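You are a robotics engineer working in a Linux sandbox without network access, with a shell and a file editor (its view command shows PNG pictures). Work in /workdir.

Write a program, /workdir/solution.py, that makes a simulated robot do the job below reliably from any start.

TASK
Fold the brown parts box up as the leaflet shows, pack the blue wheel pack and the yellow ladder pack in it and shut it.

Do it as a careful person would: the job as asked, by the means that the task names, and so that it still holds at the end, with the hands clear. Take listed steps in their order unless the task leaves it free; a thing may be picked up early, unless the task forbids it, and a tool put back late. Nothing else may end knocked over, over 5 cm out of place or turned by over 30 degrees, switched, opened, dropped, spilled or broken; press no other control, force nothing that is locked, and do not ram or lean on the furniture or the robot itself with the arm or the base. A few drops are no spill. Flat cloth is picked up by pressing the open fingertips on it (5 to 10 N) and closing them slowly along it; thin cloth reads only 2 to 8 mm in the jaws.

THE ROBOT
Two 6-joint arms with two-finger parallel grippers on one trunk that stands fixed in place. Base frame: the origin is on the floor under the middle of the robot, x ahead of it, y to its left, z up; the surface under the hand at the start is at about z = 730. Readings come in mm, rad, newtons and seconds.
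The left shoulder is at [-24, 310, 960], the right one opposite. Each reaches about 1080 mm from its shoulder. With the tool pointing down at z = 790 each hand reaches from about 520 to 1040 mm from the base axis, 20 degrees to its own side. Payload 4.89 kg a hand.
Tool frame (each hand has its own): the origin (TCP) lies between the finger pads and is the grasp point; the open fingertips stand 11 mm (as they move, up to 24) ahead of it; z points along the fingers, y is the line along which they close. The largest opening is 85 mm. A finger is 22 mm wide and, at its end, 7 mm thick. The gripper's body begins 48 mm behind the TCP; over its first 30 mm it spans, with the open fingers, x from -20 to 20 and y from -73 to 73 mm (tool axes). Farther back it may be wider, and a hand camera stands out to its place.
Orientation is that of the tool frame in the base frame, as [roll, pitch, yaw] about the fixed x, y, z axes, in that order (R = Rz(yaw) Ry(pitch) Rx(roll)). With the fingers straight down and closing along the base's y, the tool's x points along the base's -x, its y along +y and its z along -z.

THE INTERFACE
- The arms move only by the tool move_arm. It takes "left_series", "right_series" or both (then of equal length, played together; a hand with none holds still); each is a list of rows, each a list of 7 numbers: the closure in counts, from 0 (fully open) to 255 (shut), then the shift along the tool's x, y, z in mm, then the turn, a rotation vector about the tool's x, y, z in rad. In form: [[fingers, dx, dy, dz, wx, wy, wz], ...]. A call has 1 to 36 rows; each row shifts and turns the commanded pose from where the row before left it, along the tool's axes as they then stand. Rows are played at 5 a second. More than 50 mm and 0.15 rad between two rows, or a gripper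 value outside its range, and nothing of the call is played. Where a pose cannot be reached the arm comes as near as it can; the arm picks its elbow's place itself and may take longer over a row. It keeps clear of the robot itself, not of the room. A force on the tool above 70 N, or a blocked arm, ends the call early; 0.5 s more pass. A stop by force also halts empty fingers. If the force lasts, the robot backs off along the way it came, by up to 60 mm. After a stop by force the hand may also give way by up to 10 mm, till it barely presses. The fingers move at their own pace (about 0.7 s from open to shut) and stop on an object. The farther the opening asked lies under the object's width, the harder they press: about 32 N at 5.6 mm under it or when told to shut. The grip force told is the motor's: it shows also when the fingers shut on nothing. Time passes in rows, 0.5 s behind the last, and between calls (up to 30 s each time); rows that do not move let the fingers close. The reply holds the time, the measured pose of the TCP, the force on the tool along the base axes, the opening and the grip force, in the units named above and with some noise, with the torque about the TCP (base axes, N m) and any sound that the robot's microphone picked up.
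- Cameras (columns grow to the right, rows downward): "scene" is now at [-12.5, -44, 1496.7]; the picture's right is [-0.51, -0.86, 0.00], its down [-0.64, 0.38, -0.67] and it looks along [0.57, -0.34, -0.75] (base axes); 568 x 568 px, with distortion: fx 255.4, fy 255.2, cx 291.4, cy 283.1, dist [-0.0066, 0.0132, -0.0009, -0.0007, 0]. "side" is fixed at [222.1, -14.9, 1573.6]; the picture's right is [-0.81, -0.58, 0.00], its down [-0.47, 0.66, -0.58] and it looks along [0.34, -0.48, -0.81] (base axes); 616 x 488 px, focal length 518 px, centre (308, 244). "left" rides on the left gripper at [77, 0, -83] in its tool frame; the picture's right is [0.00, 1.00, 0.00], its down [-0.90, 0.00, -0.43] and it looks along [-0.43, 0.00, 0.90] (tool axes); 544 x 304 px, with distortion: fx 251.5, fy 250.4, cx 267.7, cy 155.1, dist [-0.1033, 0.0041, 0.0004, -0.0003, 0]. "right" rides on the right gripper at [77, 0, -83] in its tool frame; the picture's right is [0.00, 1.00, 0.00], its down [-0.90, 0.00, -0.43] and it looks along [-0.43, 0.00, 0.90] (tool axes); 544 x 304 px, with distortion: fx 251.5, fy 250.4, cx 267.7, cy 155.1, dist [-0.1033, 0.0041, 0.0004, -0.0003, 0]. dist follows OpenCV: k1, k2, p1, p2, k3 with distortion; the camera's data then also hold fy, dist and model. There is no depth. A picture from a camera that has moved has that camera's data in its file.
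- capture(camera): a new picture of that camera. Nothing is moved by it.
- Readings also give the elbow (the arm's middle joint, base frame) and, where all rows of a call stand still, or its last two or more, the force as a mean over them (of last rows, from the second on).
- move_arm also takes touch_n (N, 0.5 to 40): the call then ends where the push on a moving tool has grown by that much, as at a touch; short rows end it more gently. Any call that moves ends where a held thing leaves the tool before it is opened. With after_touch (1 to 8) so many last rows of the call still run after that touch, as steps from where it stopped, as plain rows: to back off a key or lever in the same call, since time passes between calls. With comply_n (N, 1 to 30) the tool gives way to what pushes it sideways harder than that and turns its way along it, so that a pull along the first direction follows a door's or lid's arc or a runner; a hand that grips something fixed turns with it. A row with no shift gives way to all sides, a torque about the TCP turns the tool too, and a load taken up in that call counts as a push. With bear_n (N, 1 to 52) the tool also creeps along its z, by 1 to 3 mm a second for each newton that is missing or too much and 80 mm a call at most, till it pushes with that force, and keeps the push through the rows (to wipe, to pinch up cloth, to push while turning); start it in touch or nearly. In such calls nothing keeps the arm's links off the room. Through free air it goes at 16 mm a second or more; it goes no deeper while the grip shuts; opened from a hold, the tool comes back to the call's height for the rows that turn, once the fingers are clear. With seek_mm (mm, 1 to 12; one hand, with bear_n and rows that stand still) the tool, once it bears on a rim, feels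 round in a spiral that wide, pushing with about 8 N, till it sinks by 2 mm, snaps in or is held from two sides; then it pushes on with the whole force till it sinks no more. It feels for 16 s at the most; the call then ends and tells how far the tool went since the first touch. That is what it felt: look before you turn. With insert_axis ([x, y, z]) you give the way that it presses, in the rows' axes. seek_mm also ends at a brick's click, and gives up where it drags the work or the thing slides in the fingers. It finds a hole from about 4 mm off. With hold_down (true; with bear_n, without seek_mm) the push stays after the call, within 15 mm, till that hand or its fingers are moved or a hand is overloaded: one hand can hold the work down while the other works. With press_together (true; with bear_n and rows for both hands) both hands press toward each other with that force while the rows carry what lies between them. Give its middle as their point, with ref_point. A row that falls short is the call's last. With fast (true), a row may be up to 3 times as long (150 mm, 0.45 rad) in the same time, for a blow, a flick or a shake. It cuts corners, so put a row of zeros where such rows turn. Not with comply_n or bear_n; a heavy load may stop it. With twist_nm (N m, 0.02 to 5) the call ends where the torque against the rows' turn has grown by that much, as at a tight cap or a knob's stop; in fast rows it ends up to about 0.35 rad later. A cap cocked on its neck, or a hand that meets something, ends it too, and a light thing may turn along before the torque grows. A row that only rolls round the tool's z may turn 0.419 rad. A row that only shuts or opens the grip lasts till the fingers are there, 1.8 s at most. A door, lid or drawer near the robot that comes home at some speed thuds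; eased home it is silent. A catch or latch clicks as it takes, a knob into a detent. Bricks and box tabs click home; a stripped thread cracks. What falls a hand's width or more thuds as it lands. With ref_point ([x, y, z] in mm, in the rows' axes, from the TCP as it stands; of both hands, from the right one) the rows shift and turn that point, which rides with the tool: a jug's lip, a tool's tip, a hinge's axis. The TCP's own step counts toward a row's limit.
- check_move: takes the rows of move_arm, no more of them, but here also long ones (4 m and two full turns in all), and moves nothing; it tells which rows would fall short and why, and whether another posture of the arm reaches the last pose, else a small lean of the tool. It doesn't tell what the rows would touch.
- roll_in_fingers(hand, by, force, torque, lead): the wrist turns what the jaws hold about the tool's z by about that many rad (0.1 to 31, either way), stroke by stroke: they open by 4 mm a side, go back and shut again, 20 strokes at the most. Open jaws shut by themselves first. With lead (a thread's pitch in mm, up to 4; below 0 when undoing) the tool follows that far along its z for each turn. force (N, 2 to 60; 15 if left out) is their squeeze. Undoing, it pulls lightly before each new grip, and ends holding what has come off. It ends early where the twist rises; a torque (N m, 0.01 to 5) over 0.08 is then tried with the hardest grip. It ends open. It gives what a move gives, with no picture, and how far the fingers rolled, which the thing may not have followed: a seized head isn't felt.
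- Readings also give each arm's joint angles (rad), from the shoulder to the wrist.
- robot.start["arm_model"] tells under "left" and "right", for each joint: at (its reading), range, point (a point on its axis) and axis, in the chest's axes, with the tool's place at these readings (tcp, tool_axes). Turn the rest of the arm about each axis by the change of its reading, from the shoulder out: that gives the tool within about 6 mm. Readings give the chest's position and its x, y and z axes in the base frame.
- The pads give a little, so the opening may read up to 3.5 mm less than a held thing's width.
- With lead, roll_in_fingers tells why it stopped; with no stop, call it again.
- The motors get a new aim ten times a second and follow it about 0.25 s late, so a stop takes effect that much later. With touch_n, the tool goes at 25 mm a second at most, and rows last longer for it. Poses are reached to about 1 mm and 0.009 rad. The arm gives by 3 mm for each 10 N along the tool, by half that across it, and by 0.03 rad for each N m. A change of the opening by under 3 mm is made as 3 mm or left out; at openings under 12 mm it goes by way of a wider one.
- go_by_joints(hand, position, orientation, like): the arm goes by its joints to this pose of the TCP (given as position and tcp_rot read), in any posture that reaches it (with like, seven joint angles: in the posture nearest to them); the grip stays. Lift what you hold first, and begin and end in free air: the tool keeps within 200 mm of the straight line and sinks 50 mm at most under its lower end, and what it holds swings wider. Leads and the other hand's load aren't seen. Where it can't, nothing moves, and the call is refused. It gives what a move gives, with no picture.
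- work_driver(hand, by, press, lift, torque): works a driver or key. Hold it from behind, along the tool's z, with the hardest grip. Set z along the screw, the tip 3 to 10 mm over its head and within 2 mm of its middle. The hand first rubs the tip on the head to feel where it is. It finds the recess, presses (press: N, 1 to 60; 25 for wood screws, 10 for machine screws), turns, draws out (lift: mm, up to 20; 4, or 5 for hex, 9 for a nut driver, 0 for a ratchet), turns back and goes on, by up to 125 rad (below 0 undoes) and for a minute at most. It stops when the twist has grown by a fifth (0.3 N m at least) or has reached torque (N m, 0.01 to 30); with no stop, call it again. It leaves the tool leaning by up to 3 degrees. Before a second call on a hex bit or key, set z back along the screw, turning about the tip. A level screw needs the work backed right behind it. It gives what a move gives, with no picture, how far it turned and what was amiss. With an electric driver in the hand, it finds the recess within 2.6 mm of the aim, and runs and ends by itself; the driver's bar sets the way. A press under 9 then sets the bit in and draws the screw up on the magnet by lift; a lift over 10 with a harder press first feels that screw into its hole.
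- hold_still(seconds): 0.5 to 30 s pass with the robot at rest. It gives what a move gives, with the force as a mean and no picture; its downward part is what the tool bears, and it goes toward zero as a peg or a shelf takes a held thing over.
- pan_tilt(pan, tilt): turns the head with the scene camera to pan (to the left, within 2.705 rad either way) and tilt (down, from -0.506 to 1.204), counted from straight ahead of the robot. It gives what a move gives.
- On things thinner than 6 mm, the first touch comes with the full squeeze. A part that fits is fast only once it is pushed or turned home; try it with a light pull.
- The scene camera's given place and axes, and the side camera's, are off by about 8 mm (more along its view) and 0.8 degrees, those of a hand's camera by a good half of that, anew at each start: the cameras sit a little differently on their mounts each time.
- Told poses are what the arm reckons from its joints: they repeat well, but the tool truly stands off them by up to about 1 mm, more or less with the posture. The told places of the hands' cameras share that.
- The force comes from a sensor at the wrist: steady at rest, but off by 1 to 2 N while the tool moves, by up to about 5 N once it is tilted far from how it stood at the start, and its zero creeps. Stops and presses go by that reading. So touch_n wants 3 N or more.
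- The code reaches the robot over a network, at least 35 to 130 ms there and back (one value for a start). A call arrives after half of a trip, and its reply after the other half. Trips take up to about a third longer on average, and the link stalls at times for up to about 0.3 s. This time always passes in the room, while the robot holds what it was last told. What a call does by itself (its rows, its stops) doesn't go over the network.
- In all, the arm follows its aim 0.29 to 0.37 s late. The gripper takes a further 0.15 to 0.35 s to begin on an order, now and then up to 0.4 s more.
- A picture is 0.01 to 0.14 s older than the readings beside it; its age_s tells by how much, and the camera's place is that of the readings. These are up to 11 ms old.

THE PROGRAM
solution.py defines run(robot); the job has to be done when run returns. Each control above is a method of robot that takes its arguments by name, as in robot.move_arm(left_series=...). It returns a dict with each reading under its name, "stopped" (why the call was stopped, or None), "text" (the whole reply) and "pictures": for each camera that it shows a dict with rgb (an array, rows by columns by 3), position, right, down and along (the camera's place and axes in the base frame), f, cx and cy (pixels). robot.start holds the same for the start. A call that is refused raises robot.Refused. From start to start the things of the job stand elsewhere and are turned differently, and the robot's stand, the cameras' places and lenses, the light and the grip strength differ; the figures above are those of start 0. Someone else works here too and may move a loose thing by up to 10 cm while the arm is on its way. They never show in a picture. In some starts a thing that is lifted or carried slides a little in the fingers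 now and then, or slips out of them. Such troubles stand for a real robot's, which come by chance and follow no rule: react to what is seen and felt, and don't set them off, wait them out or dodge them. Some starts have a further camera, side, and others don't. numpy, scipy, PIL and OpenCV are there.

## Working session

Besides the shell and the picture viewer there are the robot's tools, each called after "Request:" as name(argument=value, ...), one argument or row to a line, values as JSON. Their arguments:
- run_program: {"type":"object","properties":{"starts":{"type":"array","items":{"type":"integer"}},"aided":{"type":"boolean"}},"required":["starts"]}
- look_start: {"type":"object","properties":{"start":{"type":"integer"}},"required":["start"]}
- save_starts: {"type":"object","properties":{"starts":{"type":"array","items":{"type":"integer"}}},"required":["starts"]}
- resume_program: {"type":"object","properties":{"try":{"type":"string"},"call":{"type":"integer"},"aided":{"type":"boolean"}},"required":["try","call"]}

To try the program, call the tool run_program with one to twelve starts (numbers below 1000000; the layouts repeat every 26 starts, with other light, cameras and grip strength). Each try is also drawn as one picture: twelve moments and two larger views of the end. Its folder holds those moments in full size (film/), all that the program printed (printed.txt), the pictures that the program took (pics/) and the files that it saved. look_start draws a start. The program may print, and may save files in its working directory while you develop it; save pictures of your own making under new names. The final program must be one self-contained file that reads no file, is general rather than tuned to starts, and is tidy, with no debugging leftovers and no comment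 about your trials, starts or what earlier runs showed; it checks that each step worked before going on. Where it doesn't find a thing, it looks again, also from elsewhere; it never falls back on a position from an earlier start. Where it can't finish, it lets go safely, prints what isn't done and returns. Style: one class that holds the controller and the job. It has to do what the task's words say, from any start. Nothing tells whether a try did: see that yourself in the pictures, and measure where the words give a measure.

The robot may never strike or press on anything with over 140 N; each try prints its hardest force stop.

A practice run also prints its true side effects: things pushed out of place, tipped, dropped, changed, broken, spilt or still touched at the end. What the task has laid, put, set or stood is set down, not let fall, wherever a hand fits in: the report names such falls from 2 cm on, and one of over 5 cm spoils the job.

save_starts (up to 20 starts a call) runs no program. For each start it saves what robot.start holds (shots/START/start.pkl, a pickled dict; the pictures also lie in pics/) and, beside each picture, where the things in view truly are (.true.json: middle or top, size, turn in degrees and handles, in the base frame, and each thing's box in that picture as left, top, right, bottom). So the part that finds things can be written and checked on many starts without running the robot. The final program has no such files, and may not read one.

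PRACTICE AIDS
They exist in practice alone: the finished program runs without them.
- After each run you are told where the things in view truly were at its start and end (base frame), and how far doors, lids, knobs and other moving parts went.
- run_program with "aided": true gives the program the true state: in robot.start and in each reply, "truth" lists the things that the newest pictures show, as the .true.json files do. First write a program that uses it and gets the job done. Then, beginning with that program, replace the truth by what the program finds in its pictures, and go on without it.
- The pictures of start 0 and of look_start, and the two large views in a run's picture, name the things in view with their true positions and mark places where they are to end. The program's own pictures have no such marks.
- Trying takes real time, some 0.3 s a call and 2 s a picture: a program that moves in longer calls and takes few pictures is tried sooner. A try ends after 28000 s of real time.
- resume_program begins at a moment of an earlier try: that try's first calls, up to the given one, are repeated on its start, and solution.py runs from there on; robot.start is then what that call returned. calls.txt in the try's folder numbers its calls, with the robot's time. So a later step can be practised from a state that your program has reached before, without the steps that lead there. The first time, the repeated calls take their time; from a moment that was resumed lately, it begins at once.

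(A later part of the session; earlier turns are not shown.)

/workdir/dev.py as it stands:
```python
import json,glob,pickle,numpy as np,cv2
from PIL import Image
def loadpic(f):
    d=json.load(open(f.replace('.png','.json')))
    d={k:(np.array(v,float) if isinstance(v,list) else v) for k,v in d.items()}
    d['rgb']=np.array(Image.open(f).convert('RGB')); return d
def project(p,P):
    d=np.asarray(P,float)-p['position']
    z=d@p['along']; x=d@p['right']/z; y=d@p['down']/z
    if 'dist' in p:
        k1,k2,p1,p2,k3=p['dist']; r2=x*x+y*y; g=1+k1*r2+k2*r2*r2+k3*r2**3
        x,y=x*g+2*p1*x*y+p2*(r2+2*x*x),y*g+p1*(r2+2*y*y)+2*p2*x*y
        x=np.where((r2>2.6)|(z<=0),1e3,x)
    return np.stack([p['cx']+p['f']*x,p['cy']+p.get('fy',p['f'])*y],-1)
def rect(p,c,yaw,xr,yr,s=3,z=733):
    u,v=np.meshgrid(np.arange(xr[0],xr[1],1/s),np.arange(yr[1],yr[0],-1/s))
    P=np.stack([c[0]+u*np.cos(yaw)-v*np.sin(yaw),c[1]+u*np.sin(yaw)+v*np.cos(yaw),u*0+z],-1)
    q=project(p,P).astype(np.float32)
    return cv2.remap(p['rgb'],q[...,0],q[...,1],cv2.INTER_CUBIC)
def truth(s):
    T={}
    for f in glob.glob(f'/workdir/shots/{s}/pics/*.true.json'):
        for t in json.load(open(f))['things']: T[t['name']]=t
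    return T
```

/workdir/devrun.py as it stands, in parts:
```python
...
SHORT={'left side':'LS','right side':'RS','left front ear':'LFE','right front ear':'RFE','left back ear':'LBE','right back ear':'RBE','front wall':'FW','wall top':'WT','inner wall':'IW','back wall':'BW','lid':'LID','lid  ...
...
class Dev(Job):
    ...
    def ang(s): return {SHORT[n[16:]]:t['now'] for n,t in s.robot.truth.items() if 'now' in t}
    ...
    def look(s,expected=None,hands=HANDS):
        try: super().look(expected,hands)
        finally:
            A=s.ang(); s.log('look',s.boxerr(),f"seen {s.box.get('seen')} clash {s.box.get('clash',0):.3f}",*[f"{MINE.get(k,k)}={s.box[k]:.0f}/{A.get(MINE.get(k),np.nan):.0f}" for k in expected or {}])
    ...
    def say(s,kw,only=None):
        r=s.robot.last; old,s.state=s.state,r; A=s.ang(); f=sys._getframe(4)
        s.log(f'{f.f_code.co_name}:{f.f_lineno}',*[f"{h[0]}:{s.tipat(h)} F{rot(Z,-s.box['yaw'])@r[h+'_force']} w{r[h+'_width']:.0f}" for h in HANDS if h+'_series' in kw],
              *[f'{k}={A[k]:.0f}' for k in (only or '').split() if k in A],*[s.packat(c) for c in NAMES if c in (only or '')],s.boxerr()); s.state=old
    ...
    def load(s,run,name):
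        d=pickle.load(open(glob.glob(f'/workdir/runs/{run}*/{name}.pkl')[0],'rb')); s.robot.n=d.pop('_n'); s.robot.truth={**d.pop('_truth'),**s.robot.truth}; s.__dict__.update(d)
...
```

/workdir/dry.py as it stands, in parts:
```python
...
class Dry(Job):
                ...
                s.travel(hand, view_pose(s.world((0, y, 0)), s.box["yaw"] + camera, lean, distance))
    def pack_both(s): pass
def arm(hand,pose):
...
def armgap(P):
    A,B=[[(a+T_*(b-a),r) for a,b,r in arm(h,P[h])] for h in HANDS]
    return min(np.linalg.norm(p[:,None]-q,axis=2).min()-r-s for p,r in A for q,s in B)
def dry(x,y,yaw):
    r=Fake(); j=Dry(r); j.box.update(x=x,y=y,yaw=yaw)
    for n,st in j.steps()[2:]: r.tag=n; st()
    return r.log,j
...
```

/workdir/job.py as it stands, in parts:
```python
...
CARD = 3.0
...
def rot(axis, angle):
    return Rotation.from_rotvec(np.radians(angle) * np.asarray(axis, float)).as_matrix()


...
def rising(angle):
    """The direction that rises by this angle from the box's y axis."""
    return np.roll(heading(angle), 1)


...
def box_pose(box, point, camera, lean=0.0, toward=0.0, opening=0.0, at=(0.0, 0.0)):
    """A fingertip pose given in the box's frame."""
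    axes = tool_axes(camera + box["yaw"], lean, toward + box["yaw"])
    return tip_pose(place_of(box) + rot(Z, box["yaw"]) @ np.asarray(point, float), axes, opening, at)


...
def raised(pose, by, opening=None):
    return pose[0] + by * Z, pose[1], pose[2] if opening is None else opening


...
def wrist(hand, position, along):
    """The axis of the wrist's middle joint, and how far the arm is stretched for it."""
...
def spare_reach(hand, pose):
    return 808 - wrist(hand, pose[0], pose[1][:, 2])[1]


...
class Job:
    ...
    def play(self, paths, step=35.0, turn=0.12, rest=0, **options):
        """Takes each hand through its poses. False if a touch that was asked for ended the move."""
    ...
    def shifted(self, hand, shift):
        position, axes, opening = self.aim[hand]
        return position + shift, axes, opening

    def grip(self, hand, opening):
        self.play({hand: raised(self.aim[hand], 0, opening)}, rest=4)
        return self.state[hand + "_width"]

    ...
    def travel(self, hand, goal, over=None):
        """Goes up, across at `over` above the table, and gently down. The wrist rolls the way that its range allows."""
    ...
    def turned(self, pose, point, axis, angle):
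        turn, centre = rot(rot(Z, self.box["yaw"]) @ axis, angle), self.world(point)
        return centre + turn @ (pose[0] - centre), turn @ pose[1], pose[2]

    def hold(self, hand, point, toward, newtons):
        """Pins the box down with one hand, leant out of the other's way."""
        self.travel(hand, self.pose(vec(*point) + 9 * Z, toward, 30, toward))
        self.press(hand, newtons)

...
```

View /workdir/runs/045_start35/film.png

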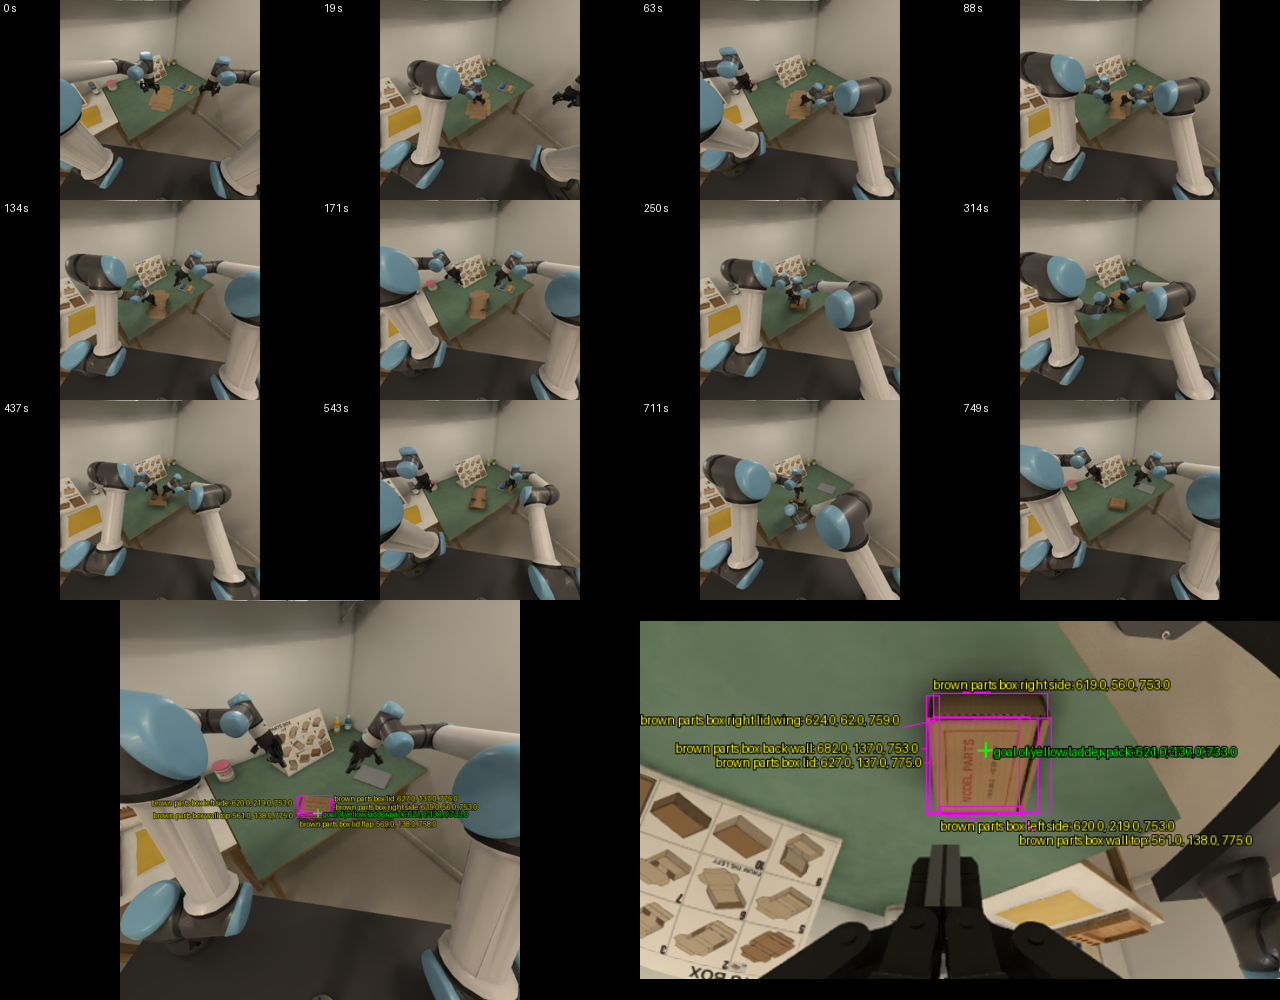

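```bash
cd /workdir; ls runs/045_start35; cat runs/045_start35/printed.txt; python3 -c "
import json,glob
f=sorted(glob.glob('shots/9/pics/*true.json')+glob.glob('shots/9/*true.json'));print(f)
for t in json.load(open(f[0])) if isinstance(json.load(open(f[0])),list) else json.load(open(f[0])).get('things'): print(t)" | cut -c1-330 | head -30
```

```text
calls.txt
film
film.png
pics
printed.txt
solution.py
The box is folded, packed and shut.
['shots/9/pics/000_left.true.json', 'shots/9/pics/000_right.true.json', 'shots/9/pics/000_scene.true.json', 'shots/9/pics/000_side.true.json']
{'name': 'brown parts box', 'centre': [703.0, 110.0, 731.0], 'size': [163.0, 123.0, 3.0], 'yaw': -96.0, 'tilt': 0, 'foot_top_z': [730.0, 733.0], 'box': [117, 74, 219, 154]}
{'name': 'blue wheel pack', 'centre': [961.0, -131.0, 747.0], 'size': [100.0, 46.0, 17.0], 'yaw': -23.0, 'tilt': 0, 'foot_top_z': [739.0, 756.0], 'box': [70, 212, 99, 255]}
{'name': 'brown parts box inside', 'top': [705.0, 110.0, 733.0], 'size': [136.0, 86.0], 'yaw': -96.0}
{'name': 'yellow ladder pack', 'centre': [927.0, -214.0, 747.0], 'size': [120.0, 34.0, 17.0], 'yaw': -23.0, 'tilt': 0, 'foot_top_z': [739.0, 756.0], 'box': [36, 195, 58, 243]}
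{'name': 'brown parts box left front ear', 'centre': [629.0, 222.0, 731.0], 'handles': [[607.0, 215.0, 731.0]], 'moves': 'turns', 'axis': [0.1, 0.99, 0.0], 'pivot': [656.0, 220.0, 731.0], 'now': -0.0, 'shut_open': [90.0, 0.0], 'box': [220, 49, 246, 88]}
{'name': 'brown parts box left side', 'centre': [714.0, 213.0, 731.0], 'moves': 'turns', 'axis': [0.99, -0.1, 0.0], 'pivot': [712.0, 192.0, 731.0], 'now': 0.0, 'shut_open': [90.0, 0.0], 'box': [218, 85, 246, 154]}
{'name': 'brown parts box left back ear', 'centre': [796.0, 204.0, 731.0], 'handles': [[813.0, 194.0, 731.0]], 'moves': 'turns', 'axis': [-0.1, -0.99, 0.0], 'pivot': [772.0, 208.0, 731.0], 'now': 0.0, 'shut_open': [90.0, 0.0], 'box': [219, 152, 241, 177]}
{'name': 'brown parts box front wall', 'centre': [620.0, 119.0, 731.0], 'moves': 'turns', 'axis': [0.1, 0.99, 0.0], 'pivot': [642.0, 117.0, 731.0], 'now': -0.0, 'shut_open': [90.0, 0.0], 'box': [113, 44, 221, 87]}
{'name': 'brown parts box wall top', 'centre': [596.0, 122.0, 731.0], 'moves': 'turns', 'axis': [0.1, 0.99, 0.0], 'pivot': [599.0, 121.0, 731.0], 'now': -0.0, 'shut_open': [90.0, 0.0], 'box': [117, 40, 219, 59]}
{'name': 'brown parts box inner wall', 'centre': [571.0, 124.0, 731.0], 'handles': [[558.0, 125.0, 731.0]], 'moves': 'turns', 'axis': [0.1, 0.99, 0.0], 'pivot': [592.0, 122.0, 731.0], 'now': 0.0, 'shut_open': [90.0, 0.0], 'box': [114, 9, 220, 55]}
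{'name': 'spares project board', 'centre': [944.0, -172.0, 734.0], 'size': [160.0, 200.0, 9.0], 'yaw': -23.0, 'tilt': 0, 'foot_top_z': [730.0, 739.0], 'box': [26, 179, 117, 261]}
{'name': 'brown parts box right side', 'centre': [693.0, 8.0, 731.0], 'moves': 'turns', 'axis': [-0.99, 0.1, 0.0], 'pivot': [695.0, 29.0, 731.0], 'now': 0.0, 'shut_open': [90.0, 0.0], 'box': [93, 74, 129, 144]}
{'name': 'brown parts box right back ear', 'centre': [775.0, 0.0, 731.0], 'handles': [[793.0, 2.0, 731.0]], 'moves': 'turns', 'axis': [-0.1, -0.99, 0.0], 'pivot': [750.0, 1.0, 731.0], 'now': 0.0, 'shut_open': [90.0, 0.0], 'box': [107, 142, 131, 169]}
{'name': 'brown parts box back wall', 'centre': [786.0, 102.0, 731.0], 'moves': 'turns', 'axis': [-0.1, -0.99, 0.0], 'pivot': [764.0, 104.0, 731.0], 'now': -0.0, 'shut_open': [90.0, 0.0], 'box': [129, 146, 218, 175]}
{'name': 'brown parts box left lid wing', 'centre': [876.0, 186.0, 731.0], 'handles': [[887.0, 196.0, 731.0]], 'moves': 'turns', 'axis': [0.99, -0.1, 0.0], 'pivot': [872.0, 170.0, 731.0], 'now': 0.0, 'shut_open': [90.0, 0.0], 'box': [214, 177, 233, 219]}
{'name': 'brown parts box right front ear', 'centre': [608.0, 17.0, 731.0], 'handles': [[587.0, 23.0, 731.0]], 'moves': 'turns', 'axis': [0.1, 0.99, 0.0], 'pivot': [635.0, 13.0, 731.0], 'now': -0.0, 'shut_open': [90.0, 0.0], 'box': [91, 40, 120, 80]}
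```

```bash
cd /workdir; grep -h "heard" runs/04[012]*/log.txt | cut -c1-170 | head; cat > solution.py <<'E'
import sys; sys.path.insert(0,'/workdir')
from devrun import *
def run(robot):
    j=Dev(robot); j.load('042_start33','cp11'); s=j; hand='left'
    def pinch(tip,opening,pre=0):
        pose=raised(s.pose((-81.5,15,12),270,40,270),0,opening)
        pose=(pose[0]+pre*rot(Z,s.box['yaw'])@rising(-30),pose[1],pose[2])
        return s.turned(pose,(0,61.5,1.5),X,-tip)
    s.hold("right", (20, 150, CARD), 0, 35)
    s.travel(hand,pinch(0,30)); s.grip(hand,0)
    j.robot.verbose=lambda kw:j.say(kw,'BW LID LS')
    for a in (8,16,30,45,60,75,90,98,104): s.play({hand:pinch(a,0,min(5,a/3))},rest=2)
    s.play({hand:[pinch(a,0,5) for a in np.linspace(98,40,9)]},rest=2)
    s.grip(hand,30); s.play({hand:s.shifted(hand,90*Z)})
    s.box['floor']=32; s.look({'floor':32},[hand]); print(s.ang())
E
```

```text
The tabs weren't heard to click, but the front wall stands.
  ! 341 t840 travel:464 stand_by:492  ['heard: thud, thud, thud', 'hardest press of base, trunk or arm so far: 80 N']
  ! 141 t348 press:438 hold:488  ['heard: click, click']
  ! 126 t314 press:438 hold:488  ['heard: click, click']
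```

Request:
resume_program(
  try="042_start33",
  call=164,
  aided=true,
)

```text
start 33: the program ran to its end; ended at 447 s after 18 calls; force stops 0; side effects: spares box lid is still touched; picture: runs/046_start33/film.png
truly, at the start (base frame, mm): brown parts box middle [479.0, -319.0, 731.0], turned -38.0 degrees; blue wheel pack middle [497.0, -554.0, 747.0], turned 0.0 degrees; brown parts box inside top [480.0, -318.0, 733.0], turned -38.0 degrees; yellow ladder pack middle [498.0, -644.0, 747.0], turned 0.0 degrees; brown parts box left lid wing middle [508.0, -133.0, 731.0], turned to 0.0 degrees (shut 90.0, open 0.0); brown parts box lid flap middle [625.0, -135.0, 731.0], turned to 0.0 degrees (shut 90.0, open 0.0); spares project board middle [497.0, -599.0, 734.0], turned 0.0 degrees; brown parts box lid middle [579.0, -192.0, 731.0], turned to -0.0 degrees (shut 90.0, open 0.0); brown parts box left back ear middle [449.0, -190.0, 731.0], turned to 0.0 degrees (shut 90.0, open 0.0); brown parts box back wall middle [531.0, -254.0, 731.0], turned to -0.0 degrees (shut 90.0, open 0.0); brown parts box right lid wing middle [653.0, -248.0, 731.0], turned to 0.0 degrees (shut 90.0, open 0.0); brown parts box right front ear middle [507.0, -450.0, 731.0], turned to -0.0 degrees (shut 90.0, open 0.0); brown parts box left side middle [398.0, -255.0, 731.0], turned to 0.0 degrees (shut 90.0, open 0.0); brown parts box right back ear middle [611.0, -318.0, 731.0], turned to 0.0 degrees (shut 90.0, open 0.0); brown parts box inner wall middle [396.0, -423.0, 731.0], turned to 0.0 degrees (shut 90.0, open 0.0); brown parts box wall top middle [412.0, -404.0, 731.0], turned to -0.0 degrees (shut 90.0, open 0.0)
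truly, at the end (base frame, mm): brown parts box middle [564.0, -49.0, 760.0], turned -85.0 degrees; blue wheel pack middle [497.0, -554.0, 747.0], turned 0.0 degrees; brown parts box inside top [566.0, -49.0, 760.0], turned -85.0 degrees; yellow ladder pack middle [498.0, -644.0, 747.0], turned 0.0 degrees; brown parts box lid middle [717.0, -35.0, 731.0], turned to 0.1 degrees (shut 90.0, open 0.0); brown parts box right lid wing middle [729.0, -127.0, 732.0], turned to 0.7 degrees (shut 90.0, open 0.0); brown parts box back wall middle [640.0, -42.0, 731.0], turned to 27.3 degrees (shut 90.0, open 0.0); brown parts box right back ear middle [634.0, -101.0, 751.0], turned to 80.9 degrees (shut 90.0, open 0.0); brown parts box lid flap middle [790.0, -28.0, 731.0], turned to 0.1 degrees (shut 90.0, open 0.0); brown parts box left back ear middle [622.0, 14.0, 751.0], turned to 82.9 degrees (shut 90.0, open 0.0); brown parts box left lid wing middle [711.0, 58.0, 732.0], turned to 0.4 degrees (shut 90.0, open 0.0); brown parts box right side middle [581.0, -130.0, 779.0], turned to 88.5 degrees (shut 90.0, open 0.0); brown parts box left side middle [566.0, 33.0, 779.0], turned to 89.6 degrees (shut 90.0, open 0.0); brown parts box inner wall middle [526.0, -53.0, 805.0], turned to 97.3 degrees (shut 90.0, open 0.0); brown parts box wall top middle [532.0, -52.0, 825.0], turned to 81.7 degrees (shut 90.0, open 0.0); brown parts box front wall middle [519.0, -53.0, 808.0], turned to 89.4 degrees (shut 90.0, open 0.0)
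truly, parts that move: brown parts box left lid wing turns from 90 (shut) to 0 (open) degrees: 0 at the start, 0 to 0.4 on the way, 0.4 at the end; brown parts box lid flap turns from 90 (shut) to 0 (open) degrees: 0 at the start, 0 to 0.1 on the way, 0.1 at the end; brown parts box lid turns from 90 (shut) to 0 (open) degrees: -0 at the start, -0 to 8.8 on the way, 0.1 at the end; brown parts box left back ear turns from 90 (shut) to 0 (open) degrees: 0 at the start, 0 to 91 on the way, 82.9 at the end; brown parts box back wall turns from 90 (shut) to 0 (open) degrees: -0 at the start, -0.1 to 90.7 on the way, 27.3 at the end; brown parts box right lid wing turns from 90 (shut) to 0 (open) degrees: 0 at the start, 0 to 0.7 on the way, 0.7 at the end; brown parts box right front ear turns from 90 (shut) to 0 (open) degrees: -0 at the start, -0 to -0 on the way, -0 at the end; brown parts box left side turns from 90 (shut) to 0 (open) degrees: 0 at the start, 0 to 90.3 on the way, 89.6 at the end
169 t422 run:12 l:[-81.7  18.5  18.3] F[-2.2 -6.3  3. ] w3 BW=8 LID=0 LS=90 err(0.1,-0.3,-5.9,0.1) tilt8
170 t424 run:12 l:[-82.2  21.7  23.6] F[-7.  -8.2  6.2] w3 BW=15 LID=0 LS=89 err(0.9,-2.4,-13.9,0.1) tilt15
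171 t425 run:12 l:[-82.4  27.7  33.3] F[-7.1 -9.6  8.2] w3 BW=22 LID=5 LS=88 err(0.4,-6.3,-27.9,0.1) tilt26
172 t427 run:12 l:[-82.3  35.   41.5] F[ -9.2 -12.3  10.9] w4 BW=28 LID=9 LS=88 err(0.7,-13.4,-40.9,0.1) tilt37
173 t429 run:12 l:[-82.2  45.5  43. ] F[-3.6 -7.2  2.8] w3 BW=51 LID=2 LS=90 err(0.4,-25.5,-47.9,0.1) tilt53
174 t430 run:12 l:[-82.2  57.1  45.1] F[-2.4 -5.9  3. ] w3 BW=66 LID=1 LS=90 err(0.9,-39.6,-54.9,0.1) tilt68
175 t432 run:12 l:[-82.   68.5  44.7] F[-3.5 -3.8  2.8] w3 BW=82 LID=1 LS=90 err(1.3,-54.7,-58.9,0.1) tilt82
176 t434 run:12 l:[-82.   74.8  43.2] F[-2.4 -3.4  3.1] w3 BW=90 LID=1 LS=90 err(0.4,-62.7,-59.9,0.1) tilt90
177 t435 run:12 l:[-82.6  79.   43.5] F[-1.7 -2.3  9.4] w3 BW=91 LID=2 LS=90 err(1.0,-66.7,-59.9,1.1) tilt93
178 t439 run:13 l:[-83.3  32.4  32.9] F[-3.7 -0.5 -1.9] w3 BW=27 LID=3 LS=90 err(2.0,-10.5,-29.9,1.1) tilt30
179 t442 grip:424 l:[-82.4  33.8  34.9] F[-0.5 -0.3 -0.3] w30 BW=27 LID=0 LS=90 err(2.1,-9.5,-25.9,1.1) tilt27
180 t443 run:14 l:[-82.2  31.8 125.1] F[-0.4 -0.2 -0.7] w30 BW=27 LID=0 LS=90 err(2.1,-9.5,-25.9,1.1) tilt27
181 t447 travel:464 l:[-141.8   39.9  242. ] F[-0.8 -0.6  0.2] w0 BW=27 LID=0 LS=90 err(2.1,-0.2,6.7,1.1) tilt27
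182 t447 look err(-0.6,-0.0,2.3,-0.1) tilt27 seen 724 clash 0.003 floor=27/nan
{'LW': 0.4, 'FL': 0.1, 'LID': 0.1, 'LBE': 82.9, 'BW': 27.3, 'RW': 0.7, 'RFE': 89.5, 'LS': 89.6, 'RBE': 80.9, 'IW': 97.3, 'WT': 81.7, 'FW': 89.4, 'RS': 88.5, 'LFE': 89.5}
```

```bash
cd /workdir; python3 summ.py 042 | cut -c1-260; cat > t_hyp.py <<'E'
import pickle,glob,sys
from devrun import *
def load(run,cp):
    d=pickle.load(open(glob.glob(f'runs/{run}*/{cp}.pkl')[0],'rb')); P=pickle.load(open(glob.glob(f'runs/{run}*/pics.pkl')[0],'rb')); return d,P
if __name__=='__main__':
  for run in ('042_start27','042_start30'):
    d,P=load(run,'cp7')
    for n,c,p,T in P:
        if n>d['_n']: print(run,n,c,{SHORT[k[16:]]:round(t['now']) for k,t in T.items() if 'now' in t and SHORT[k[16:]] in('FW','WT','IW','LS','RS','LFE','RFE')})
E
python3 t_hyp.py
```

```text
## 042_start27
     ! 12 t21 drag:669 lay_out:685 stopped in row 4 (left hand): the held thing left the tool; the commanded pose is now the  
     ! 103 t261 travel:464 fold:823  ["left hand out of reach, approached as far as the arm can: row 7 (row 7: the arm would meet the robot's body; short by 11"]
   Interrupted: the left hand can't reach
     ! 104 t262 draw_back:712 until:701  ["left hand out of reach, approached as far as the arm can: row 1 (row 1: the arm would meet the robot's body; short by 7."]
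   STOPPED the left hand can't reach
   LS=88 LBE=-38 LFE=96 RFE=97 LW=0 IW=18 RS=88 WT=80 BW=0 FW=91 LID=-0 FL=0 RBE=-36 RW=0
  blanks 3 worst [1.3, 0.5, 0.2] 570 120 -82 |6 cal(1.3,-0.4,0.2,-0.2) |32 LS=88/87 |47 RS=87/86 |62 RFE=79/78 RS=84/81 |73 LFE=79/76 LS=83/82 |84 FW=23/22 |94
## 042_start30
     ! 21 t55 drag:669 lay_out:685 stopped in row 4 (left hand): the held thing left the tool; the commanded pose is now the  
     ! 119 t311 travel:464 fold:823  ["left hand out of reach, approached as far as the arm can: row 5 (row 5: the arm would meet the robot's body; short by 5."]
   Interrupted: the left hand can't reach
   217 t564 pack blue ok seen 289 clash 0.03 pitch 2 err[-4.6 -2.9  5.4] -0.6 tilt0 at[349. 366.  17.]
   228 t583 measure False err(1.0,-1.9,0.8,-0.2) seen 39 clash 0.015
   280 t682 measure True err(1.3,-4.2,0.8,0.4) seen 170 clash 0.012
   330 t801 look err(2.1,-35.4,0.8,-0.4) seen 537 clash 0.030 BW=-2/50 LID=79/36 FL=12/44
     ! 336 t827 shut:1139 until:698 stopped in row 12 (right hand): the arm was blocked (forearm on the robot's body); the com ['the right forearm leant on something, up to 
   Interrupted: stopped in row 12 (right hand): the arm was blocked (forearm on the robot's body); the commanded pose is now the measured one
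     ! 337 t829 draw_back:712 until:701  ['the right forearm leant on something, up to 55 N: ', 'hardest press of base, trunk or arm so far: 80 N']
     ! 338 t831 ease_off:445 draw_back:709  ['the right forearm leant on something, up to 52 N: ', 'hardest press of base, trunk or arm so far: 80 N']
     MOVED yellow ladder pack 234 call 339 t833
     ! 339 t833 draw_back:712 until:701  ['hardest press of base, trunk or arm so far: 80 N']
     ! 340 t835 travel:464 stand_by:492  ['hardest press of base, trunk or arm so far: 80 N']
     MOVED brown parts box 593 call 341 t840
     MOVED blue wheel pack 607 call 341 t840
     MOVED yellow ladder pack 590 call 341 t840
     ! 341 t840 travel:464 stand_by:492  ['heard: thud, thud, thud', 'hardest press of base, trunk or arm so far: 80 N']
   343 t840 measure False err(90.0,30.4,651.8,28.6) tilt76 seen 0 clash 0.000
     ! 345 t844 travel:464 stand_by:492  ['hardest press of base, trunk or arm so far: 80 N']
     ! 346 t846 travel:464 stand_by:492  ['hardest press of base, trunk or arm so far: 80 N']
   348 t846 measure False err(59.8,-145.1,651.8,57.2) tilt76 seen 45 clash 0.011
     ! 350 t848 travel:464 stand_by:492  ["left hand out of reach, approached as far as the arm can: row 4 (row 4: the arm would meet the robot's body; short by 11", 'hardes
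   350 t848 look err(-65.9,-146.8,651.8,57.5) tilt76 seen 76 clash 0.004 BW=88/41 LID=93/31 FL=86/44
   STOPPED the left hand can't reach
   RFE=59 FL=44 RS=68 LW=91 LID=31 RBE=68 WT=38 FW=22 IW=5 RW=90 LBE=85 BW=41 LFE=53 LS=60
  blanks 5 worst [65.9, 146.8, 57.5] 560 170 -78 |6 cal(1.6,-1.8,0.8,0.0) |48 LS=86/87 |63 RS=88/86 |78 RFE=76/76 RS=86/81 |89 LFE=76/72 LS=83/82 |100 FW=19/19 |110 FW=84/51 |129 click |140 RBE=69/71 RS=85/80 |152 LBE=84/85 LS=86/80 |163 floor=35/nan |173 LW=1
## 042_start33
     ! 34 t75 drag:669 lay_out:685 stopped in row 4 (right hand): the held thing left the tool; the commanded pose is now the 
   237 t600 measure True err(3.1,2.2,3.1,-0.5) seen 632 clash 0.011
   STOPPED it doesn't stay as it is folded
   LW=96 FL=52 LID=40 LBE=76 BW=18 RW=90 RFE=90 LS=88 RBE=77 IW=101 WT=78 FW=90 RS=88 LFE=90
  blanks 6 worst [3.1, 2.2, 1.1] 550 -50 -83 |6 cal(0.1,0.2,3.1,-0.4) |54 LS=86/86 |69 RS=87/86 |84 RFE=75/74 RS=83/81 |95 LFE=79/76 LS=85/81 |106 FW=23/23 |116 FW=90/90 |139 click |141 RBE=77/76 RS=94/90 |153 LBE=73/75 LS=92/90 |164 floor=23/nan |174 LW=63/91
## 042_start39
   LS=90 LBE=89 LFE=90 LW=90 IW=99 RFE=90 WT=80 BW=87 FW=89 LID=94 RS=90 RBE=89 RW=90 FL=85
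  blanks 4 worst [2.6, 1.3, 0.9] 620 160 -84 |6 cal(1.4,-0.4,0.9,-0.7) |39 LS=88/88 |54 RS=88/86 |69 RFE=77/78 RS=83/81 |80 LFE=77/74 LS=85/82 |91 FW=21/22 |101 FW=90/90 |124 click |126 RBE=80/79 RS=93/90 |138 LBE=74/76 LS=94/90 |149 floor=34/nan |159 LW=119/9
042_start30 124 left {'RFE': 84, 'RS': 86, 'WT': 47, 'FW': 51, 'IW': 7, 'LFE': 84, 'LS': 87}
042_start30 125 right {'RFE': 84, 'RS': 86, 'WT': 47, 'FW': 51, 'IW': 7, 'LFE': 84, 'LS': 87}
042_start30 128 left {'RFE': 84, 'RS': 86, 'WT': 47, 'FW': 51, 'IW': 7, 'LFE': 84, 'LS': 87}
042_start30 129 right {'RFE': 84, 'RS': 86, 'WT': 47, 'FW': 51, 'IW': 7, 'LFE': 84, 'LS': 87}
042_start30 151 left {'RFE': 76, 'RS': 80, 'WT': 38, 'FW': 36, 'IW': 6, 'LFE': 73, 'LS': 80}
042_start30 152 right {'RFE': 76, 'RS': 80, 'WT': 38, 'FW': 36, 'IW': 6, 'LFE': 73, 'LS': 80}
042_start30 162 left {'RFE': 67, 'RS': 86, 'WT': 38, 'FW': 14, 'IW': 6, 'LFE': 72, 'LS': 80}
042_start30 163 right {'RFE': 67, 'RS': 86, 'WT': 38, 'FW': 14, 'IW': 6, 'LFE': 72, 'LS': 80}
042_start30 173 left {'RFE': 67, 'RS': 76, 'WT': 38, 'FW': 15, 'IW': 6, 'LFE': 73, 'LS': 88}
042_start30 182 left {'RFE': 67, 'RS': 76, 'WT': 38, 'FW': 15, 'IW': 6, 'LFE': 73, 'LS': 88}
042_start30 190 left {'RFE': 67, 'RS': 76, 'WT': 38, 'FW': 15, 'IW': 6, 'LFE': 73, 'LS': 88}
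042_start30 203 right {'RFE': 67, 'RS': 76, 'WT': 38, 'FW': 15, 'IW': 6, 'LFE': 73, 'LS': 88}
042_start30 213 left {'RFE': 66, 'RS': 85, 'WT': 38, 'FW': 14, 'IW': 6, 'LFE': 72, 'LS': 88}
042_start30 214 right {'RFE': 66, 'RS': 85, 'WT': 38, 'FW': 14, 'IW': 6, 'LFE': 72, 'LS': 88}
042_start30 217 right {'RFE': 66, 'RS': 85, 'WT': 38, 'FW': 14, 'IW': 6, 'LFE': 72, 'LS': 88}
042_start30 220 right {'RFE': 66, 'RS': 85, 'WT': 38, 'FW': 14, 'IW': 6, 'LFE': 72, 'LS': 88}
042_start30 228 right {'RFE': 66, 'RS': 85, 'WT': 38, 'FW': 14, 'IW': 6, 'LFE': 72, 'LS': 88}
042_start30 230 left {'RFE': 66, 'RS': 85, 'WT': 38, 'FW': 14, 'IW': 6, 'LFE': 72, 'LS': 88}
042_start30 237 left {'RFE': 66, 'RS': 85, 'WT': 38, 'FW': 14, 'IW': 6, 'LFE': 72, 'LS': 88}
042_start30 238 right {'RFE': 66, 'RS': 85, 'WT': 38, 'FW': 14, 'IW': 6, 'LFE': 72, 'LS': 88}
042_start30 241 right {'RFE': 66, 'RS': 85, 'WT': 38, 'FW': 14, 'IW': 6, 'LFE': 72, 'LS': 88}
042_start30 249 left {'RFE': 66, 'RS': 85, 'WT': 38, 'FW': 14, 'IW': 6, 'LFE': 72, 'LS': 88}
042_start30 250 right {'RFE': 66, 'RS': 85, 'WT': 38, 'FW': 14, 'IW': 6, 'LFE': 72, 'LS': 88}
042_start30 253 right {'RFE': 66, 'RS': 85, 'WT': 38, 'FW': 14, 'IW': 6, 'LFE': 72, 'LS': 88}
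042_start30 261 left {'RFE': 66, 'RS': 85, 'WT': 38, 'FW': 14, 'IW': 6, 'LFE': 72, 'LS': 88}
042_start30 262 right {'RFE': 66, 'RS': 85, 'WT': 38, 'FW': 14, 'IW': 6, 'LFE': 72, 'LS': 88}
042_start30 265 right {'RFE': 66, 'RS': 85, 'WT': 38, 'FW': 14, 'IW': 6, 'LFE': 72, 'LS': 88}
042_start30 269 right {'RFE': 66, 'RS': 85, 'WT': 38, 'FW': 14, 'IW': 6, 'LFE': 72, 'LS': 88}
042_start30 272 right {'RFE': 66, 'RS': 85, 'WT': 38, 'FW': 14, 'IW': 6, 'LFE': 72, 'LS': 88}
042_start30 280 right {'RFE': 66, 'RS': 85, 'WT': 38, 'FW': 14, 'IW': 6, 'LFE': 72, 'LS': 88}
042_start30 287 left {'RFE': 66, 'RS': 85, 'WT': 38, 'FW': 14, 'IW': 6, 'LFE': 72, 'LS': 88}
042_start30 288 right {'RFE': 66, 'RS': 85, 'WT': 38, 'FW': 14, 'IW': 6, 'LFE': 72, 'LS': 88}
042_start30 291 right {'RFE': 66, 'RS': 85, 'WT': 38, 'FW': 14, 'IW': 6, 'LFE': 72, 'LS': 88}
042_start30 299 left {'RFE': 66, 'RS': 85, 'WT': 38, 'FW': 14, 'IW': 6, 'LFE': 72, 'LS': 88}
042_start30 300 right {'RFE': 66, 'RS': 85, 'WT': 38, 'FW': 14, 'IW': 6, 'LFE': 72, 'LS': 88}
042_start30 303 right {'RFE': 66, 'RS': 85, 'WT': 38, 'FW': 14, 'IW': 6, 'LFE': 72, 'LS': 88}
042_start30 325 left {'RFE': 66, 'RS': 85, 'WT': 38, 'FW': 16, 'IW': 6, 'LFE': 72, 'LS': 86}
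042_start30 326 right {'RFE': 66, 'RS': 85, 'WT': 38, 'FW': 16, 'IW': 6, 'LFE': 72, 'LS': 86}
042_start30 329 left {'RFE': 66, 'RS': 85, 'WT': 38, 'FW': 16, 'IW': 6, 'LFE': 72, 'LS': 86}
042_start30 330 right {'RFE': 66, 'RS': 85, 'WT': 38, 'FW': 16, 'IW': 6, 'LFE': 72, 'LS': 86}
042_start30 342 left {'RFE': 59, 'RS': 68, 'WT': 38, 'FW': 22, 'IW': 5, 'LFE': 53, 'LS': 60}
042_start30 343 right {'RFE': 59, 'RS': 68, 'WT': 38, 'FW': 22, 'IW': 5, 'LFE': 53, 'LS': 60}
042_start30 344 scene {'RFE': 59, 'RS': 68, 'WT': 38, 'FW': 22, 'IW': 5, 'LFE': 53, 'LS': 60}
042_start30 347 left {'RFE': 59, 'RS': 68, 'WT': 38, 'FW': 22, 'IW': 5, 'LFE': 53, 'LS': 60}
042_start30 348 right {'RFE': 59, 'RS': 68, 'WT': 38, 'FW': 22, 'IW': 5, 'LFE': 53, 'LS': 60}
042_start30 349 scene {'RFE': 59, 'RS': 68, 'WT': 38, 'FW': 22, 'IW': 5, 'LFE': 53, 'LS': 60}
```

```bash
cd /workdir; cat > ed.py <<'E'
import sys
def edit(pairs,f='job.py'):
    s=open(f).read()
    for a,b in pairs:
        assert s.count(a)==1,(s.count(a),a[:80])
        s=s.replace(a,b)
    open(f,'w').write(s)
E
cat > e1.py <<'E'
from ed import edit
edit([
('''    """The axis of the wrist's middle joint, and how far the arm is stretched for it."""''','''    """The axis of the wrist's middle joint, and the way from the shoulder to the wrist in the arm's plane."""'''),
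('''    return axis, np.linalg.norm(link - sideways * (link @ sideways))''','''    return axis, link - sideways * (link @ sideways)'''),
('''    return 808 - wrist(hand, pose[0], pose[1][:, 2])[1]
''','''    """How far the wrist is from the end of the arm's reach, from its own shoulder and from the trunk."""
    stretch = wrist(hand, pose[0], pose[1][:, 2])[1]
    return min(808 - np.linalg.norm(stretch), np.hypot(*stretch[:2]) - 155, (pose[0] - 242 * pose[1][:, 2])[0] - 145)
'''),
('''        self.travel(hand, next((pose for pose in poses if spare_reach(hand, pose) > 10), poses[-1]))''',
 '''        self.travel(hand, max(poses, key=lambda pose: min(10, spare_reach(hand, pose))))'''),
('''        farthest = (("left", (-30, 261, 70), 180), ("left", (-25, 35, 90), 120, 30, 120),
                    ("right", (120, 175, 70), 270), ("right", (25, 35, 90), 60, 30, 60))
''','''        extremes = (("left", (-30, 261, 70), 180), ("left", (-25, 35, 90), 120, 30, 120),
                    ("right", (120, 175, 70), 270), ("right", (25, 35, 90), 60, 30, 60),
                    ("left", (-90, -125, 70), 270, 40, 270), ("right", (0, -100, 38), 270, 45, 270))
'''),
('''                       np.hypot(*wrist_before[:2]) - 190, 160 - abs(wrist_before[1]),
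                       *(spare_reach(hand, box_pose(box, *pose)) for hand, *pose in farthest)]''',
 '''                       160 - abs(wrist_before[1]),
                       *(spare_reach(hand, box_pose(box, *pose)) for hand, *pose in extremes)]'''),
('''            self.travel(backer, self.pose((-220, -20, 100), 270, 30, 180), over=60)''','''            self.travel(backer, self.pose((-190, -20, 100), 270, 25, 200), over=60)'''),
('''            self.travel(backer, self.pose((-160, -150, 70), 270, 40, 270), over=60)''','''            self.travel(backer, self.pose((-90, -125, 70), 270, 40, 270), over=60)'''),
('''            self.travel(backer, self.pose((-160, -150, 100), 270, 30, 270))''','''            self.travel(backer, self.pose((-90, -125, 70), 270, 40, 270), over=40)'''),
('''            self.travel(guide, self.pose((160, -150, 100), 270, 30, 270), over=60)''','''            self.travel(guide, self.pose((90, -125, 100), 270, 30, 270), over=60)'''),
])
E
python3 e1.py; python3 dry.py 570 120 -82; python3 dry.py 550 -50 -83 | grep -E "roll the|shut"; python3 dry.py 560 170 -78 | grep -E "the front|the lid"
```

```text
The tabs weren't heard to click, but the front wall stands.
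re the blank         arms 263 gap 199 low 163 near 554 reachl 148 reachr 92 roll 58
the left side up     arms 69 gap 9 [fold:755 until:701 fold_side:759] low 35 near 589 reachl 148 reachr 213 roll 82
the right side up    arms 69 gap 9 [fold:755 until:701 fold_side:759] low 35 near 581 reachl 237 reachr 209 roll 82
the right front ear  arms 99 gap 46 low 35 near 489 reachl 225 reachr 213 roll 34
the left front ear i arms 99 gap 46 low 35 near 501 reachl 185 reachr 81 roll 38
e the front wall     arms 209 gap 161 low 44 near 385 reachl 115 reachr 213 roll 82
the front wall over  arms 62 gap -6 [fold:832 until:701 fold_front:839] low 26 near 257 reachl 49 reachr 81 roll 51
 the tabs home       arms 234 gap 140 low 85 near 422 reachl 129 roll 82
the right back ear i arms 102 gap 34 low 53 near 429 reachl 136 reachr 128 roll 82
the left back ear in arms 96 gap 34 low 53 near 417 reachl 243 reachr 213 roll 82
the back wall up     arms 98 gap 36 low 21 near 442 reachl 89 reachr 120 roll 82
the lid's wings and  arms 64 gap 15 [fold:890 until:701 fold_flap:893] low 35 near 657 reachl 106 reachr 77 roll 82
 the box up          arms 137 gap 70 low 25 near 431 reachl 243 reachr 190 roll 82
the lid              arms 110 gap 34 low 27 near 288 reachl 103 reachr 132 roll 82
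1720 rows
The tabs weren't heard to click, but the front wall stands.
e the front wall     arms 209 gap 161 low 44 near 390 reachl 81 reachr 183 roll 80
the front wall over  arms 62 gap -6 [fold:832 until:701 fold_front:839] low 26 near 260 reachl 12 [travel:466 fold:826 until:701] reachr 49 roll 49
the lid's wings and  arms 64 gap 15 [fold:890 until:701 fold_flap:893] low 35 near 656 reachl 138 reachr 45 roll 80
the lid              arms 105 gap 34 low 27 near 292 reachl 134 reachr 126 roll 80
```

```bash
cd /workdir; sed -i 's/    def pack_both(s): pass/    def pack_both(s): pass\n    def seat_tabs(s): s.hold("left",(-10,-53,53),240,25)/' dry.py; time python3 t_survey.py
```

```text
0 1.5s place 520 -50 -88 from 580 -298 -117 edge 65 things 110 arms 62 reach 48 roll 33 near 202
1 1.4s place 570 120 -77 from 694 117 -76 edge 60 things 98 arms 64 reach 52 roll 34 near 255
2 1.6s place 590 110 -83 from 623 37 -123 edge 63 things 132 arms 62 reach 65 roll 34 near 274
3 1.5s place 590 100 -83 from 695 144 61 edge 60 things 121 arms 64 reach 60 roll 34 near 272
4 1.5s place 600 140 -81 from 808 107 137 edge 39 things 101 arms 62 reach 37 roll 33 near 290
5 1.4s place 560 160 -74 from 630 112 -9 edge 39 things 93 arms 64 reach 21 roll 35 near 255
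6 1.4s place 610 130 -86 from 801 47 -16 edge 42 things 145 arms 64 reach 39 roll 29 near 304
7 1.7s place 520 -60 -89 from 477 -323 -39 edge 75 things 142 arms 64 reach 48 roll 32 near 203
8 1.6s place 600 130 -81 from 720 65 -164 edge 39 things 86 arms 62 reach 45 roll 33 near 288
9 1.4s place 610 130 -86 from 700 113 -95 edge 46 things 116 arms 64 reach 39 roll 29 near 304
10 1.6s place 540 160 -69 from 625 94 16 edge 32 things 84 arms 64 reach 1 roll 31 near 238
11 1.5s place 610 130 -86 from 760 156 106 edge 42 things 87 arms 64 reach 39 roll 29 near 304
12 1.4s place 520 -50 -88 from 578 -300 -77 edge 75 things 160 arms 62 reach 48 roll 33 near 202
13 1.6s place 620 160 -84 from 742 61 -63 edge 25 things 148 arms 63 reach 19 roll 28 near 321
14 1.5s place 590 90 -84 from 725 71 -114 edge 60 things 108 arms 64 reach 56 roll 34 near 270
15 1.6s place 560 130 -76 from 666 30 21 edge 63 things 106 arms 64 reach 37 roll 35 near 248
16 1.6s place 610 130 -86 from 724 55 36 edge 49 things 142 arms 64 reach 39 roll 29 near 304
17 1.5s place 600 130 -81 from 715 81 -28 edge 49 things 128 arms 62 reach 45 roll 33 near 288
18 1.5s place 590 180 -78 from 636 225 26 edge 14 things 68 arms 64 reach 15 roll 32 near 292
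19 1.6s place 510 -90 -91 from 565 -289 -60 edge 60 things 217 arms 64 reach 36 roll 32 near 201
20 1.6s place 520 -50 -88 from 484 -263 -62 edge 65 things 145 arms 62 reach 48 roll 33 near 202
21 1.7s place 620 160 -84 from 668 137 116 edge 25 things 110 arms 63 reach 19 roll 28 near 321
22 1.4s place 600 130 -86 from 776 41 6 edge 39 things 72 arms 64 reach 49 roll 29 near 294
23 1.6s place 570 160 -74 from 709 112 -5 edge 46 things 92 arms 64 reach 29 roll 34 near 265
24 1.5s place 540 170 -68 from 661 164 21 edge 39 things 87 arms 62 reach -4 roll 31 near 241
25 1.5s place 580 150 -80 from 642 89 97 edge 42 things 94 arms 62 reach 42 roll 33 near 274
real	0m58.615s
user	0m56.723s
sys	0m1.931s
```

```bash
cd /workdir; python3 dry.py 540 170 -68 | grep "\["; python3 dry.py 590 180 -78 | grep "\[" ; sed -i 's/(-90, -125, 70), 270, 40, 270/(-70, -115, 70), 270, 38, 270/g' job.py; python3 dry.py 540 170 -68 | grep "\["; python3 - <<'E'
import dry,clear
from job import *
log,j=dry.dry(540,170,-68)
last=None
for tag,names,P,m in log:
    if 'roll the' in tag and 'left' in m:
        k=names; v=(clear.gap(P['left'],P['right']),dry.armgap(P),spare_reach('left',P['left']))
        if k!=last: print(); print(k,end=' ')
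        last=k; print('%.0f/%.0f/%.0f'%v,end=' ')
E
```

```text
the left side up     arms 69 gap 9 [fold:755 until:701 fold_side:759] low 35 near 564 reachl 145 reachr 154 roll 83
the right side up    arms 69 gap 9 [fold:755 until:701 fold_side:759] low 35 near 573 reachl 145 reachr 154 roll 83
the front wall over  arms 62 gap -6 [fold:832 until:701 fold_front:839] low 26 near 241 reachl -4 [travel:466 fold:826 until:701] reachr 53 roll 58
the lid's wings and  arms 64 gap 15 [fold:890 until:701 fold_flap:893] low 35 near 640 reachl 145 reachr 27 roll 83
the left side up     arms 69 gap 9 [fold:755 until:701 fold_side:759] low 35 near 623 reachl 148 reachr 154 roll 80
the right side up    arms 69 gap 9 [fold:755 until:701 fold_side:759] low 35 near 615 reachl 234 reachr 149 roll 80
the left front ear i arms 99 gap 46 low 35 near 536 reachl 176 reachr 19 [travel:466 hold:489 fold:770] roll 38
the front wall over  arms 62 gap -6 [fold:832 until:701 fold_front:839] low 26 near 292 reachl 35 reachr 20 [fold:833 until:701 fold_front:839] roll 48
the lid's wings and  arms 64 gap 15 [fold:890 until:701 fold_flap:893] low 35 near 685 reachl 110 reachr 15 [travel:466 stand_by:494 look:28] roll 80
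the left side up     arms 69 gap 9 [fold:755 until:701 fold_side:759] low 35 near 564 reachl 145 reachr 154 roll 83
the right side up    arms 69 gap 9 [fold:755 until:701 fold_side:759] low 35 near 573 reachl 145 reachr 154 roll 83
the front wall over  arms 62 gap -6 [fold:832 until:701 fold_front:839] low 26 near 241 reachl 6 [travel:466 fold:826 until:701] reachr 53 roll 58
the lid's wings and  arms 64 gap 15 [fold:890 until:701 fold_flap:893] low 35 near 640 reachl 145 reachr 27 roll 83

travel:466 hold:489 fold:818 261/335/145 242/318/165 227/302/187 206/287/209 187/276/231 171/267/253 160/261/277 176/279/277 183/287/277 188/293/277 192/296/277 193/297/277 
press:23 hold:490 fold:818 198/301/277 
ease_off:25 fold:823 until:701 8/72/277 
travel:466 fold:824 until:701 6/65/277 9/62/277 12/64/260 15/66/243 20/69/227 25/74/210 29/79/193 36/85/177 42/91/164 48/96/152 51/102/140 54/108/128 59/115/115 64/122/103 70/129/91 76/136/79 84/144/67 93/151/54 102/159/43 110/166/31 110/166/31 
travel:466 fold:826 until:701 112/173/31 88/153/13 72/139/6 64/130/11 56/122/26 54/120/48 64/126/76 64/126/76 
travel:466 fold:827 until:701 64/126/76 58/122/113 57/126/131 56/128/131 55/133/131 55/135/131 
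fold:828 until:701 fold_front:839 51/132/135 47/130/139 43/127/143 39/124/146 35/121/150 31/117/154 27/113/157 
fold:832 until:701 fold_front:839 11/129/158 8/125/158 8/125/158 8/125/158 8/125/158 5/122/159 2/119/159 2/119/159 2/119/159 2/119/159 -0/116/160 -3/113/160 -3/113/160 -3/113/160 -3/113/160 -6/109/161 -6/109/161 -6/109/161 -6/109/161 
fold:833 until:701 fold_front:839 -2/114/160 2/119/159 6/124/158 10/129/157 14/134/155 18/139/152 22/144/150 26/150/147 30/148/144 35/145/141 40/143/139 45/140/136 
travel:466 fold:834 until:701 49/129/136 57/134/113 79/146/76 79/146/76 
travel:466 stand_by:494 look:28 67/102/76 57/89/67 49/78/61 44/74/55 38/72/54 33/74/54 31/76/59 35/80/65 41/85/77 49/93/90 58/104/107 69/118/124 80/133/145 80/133/145 
```

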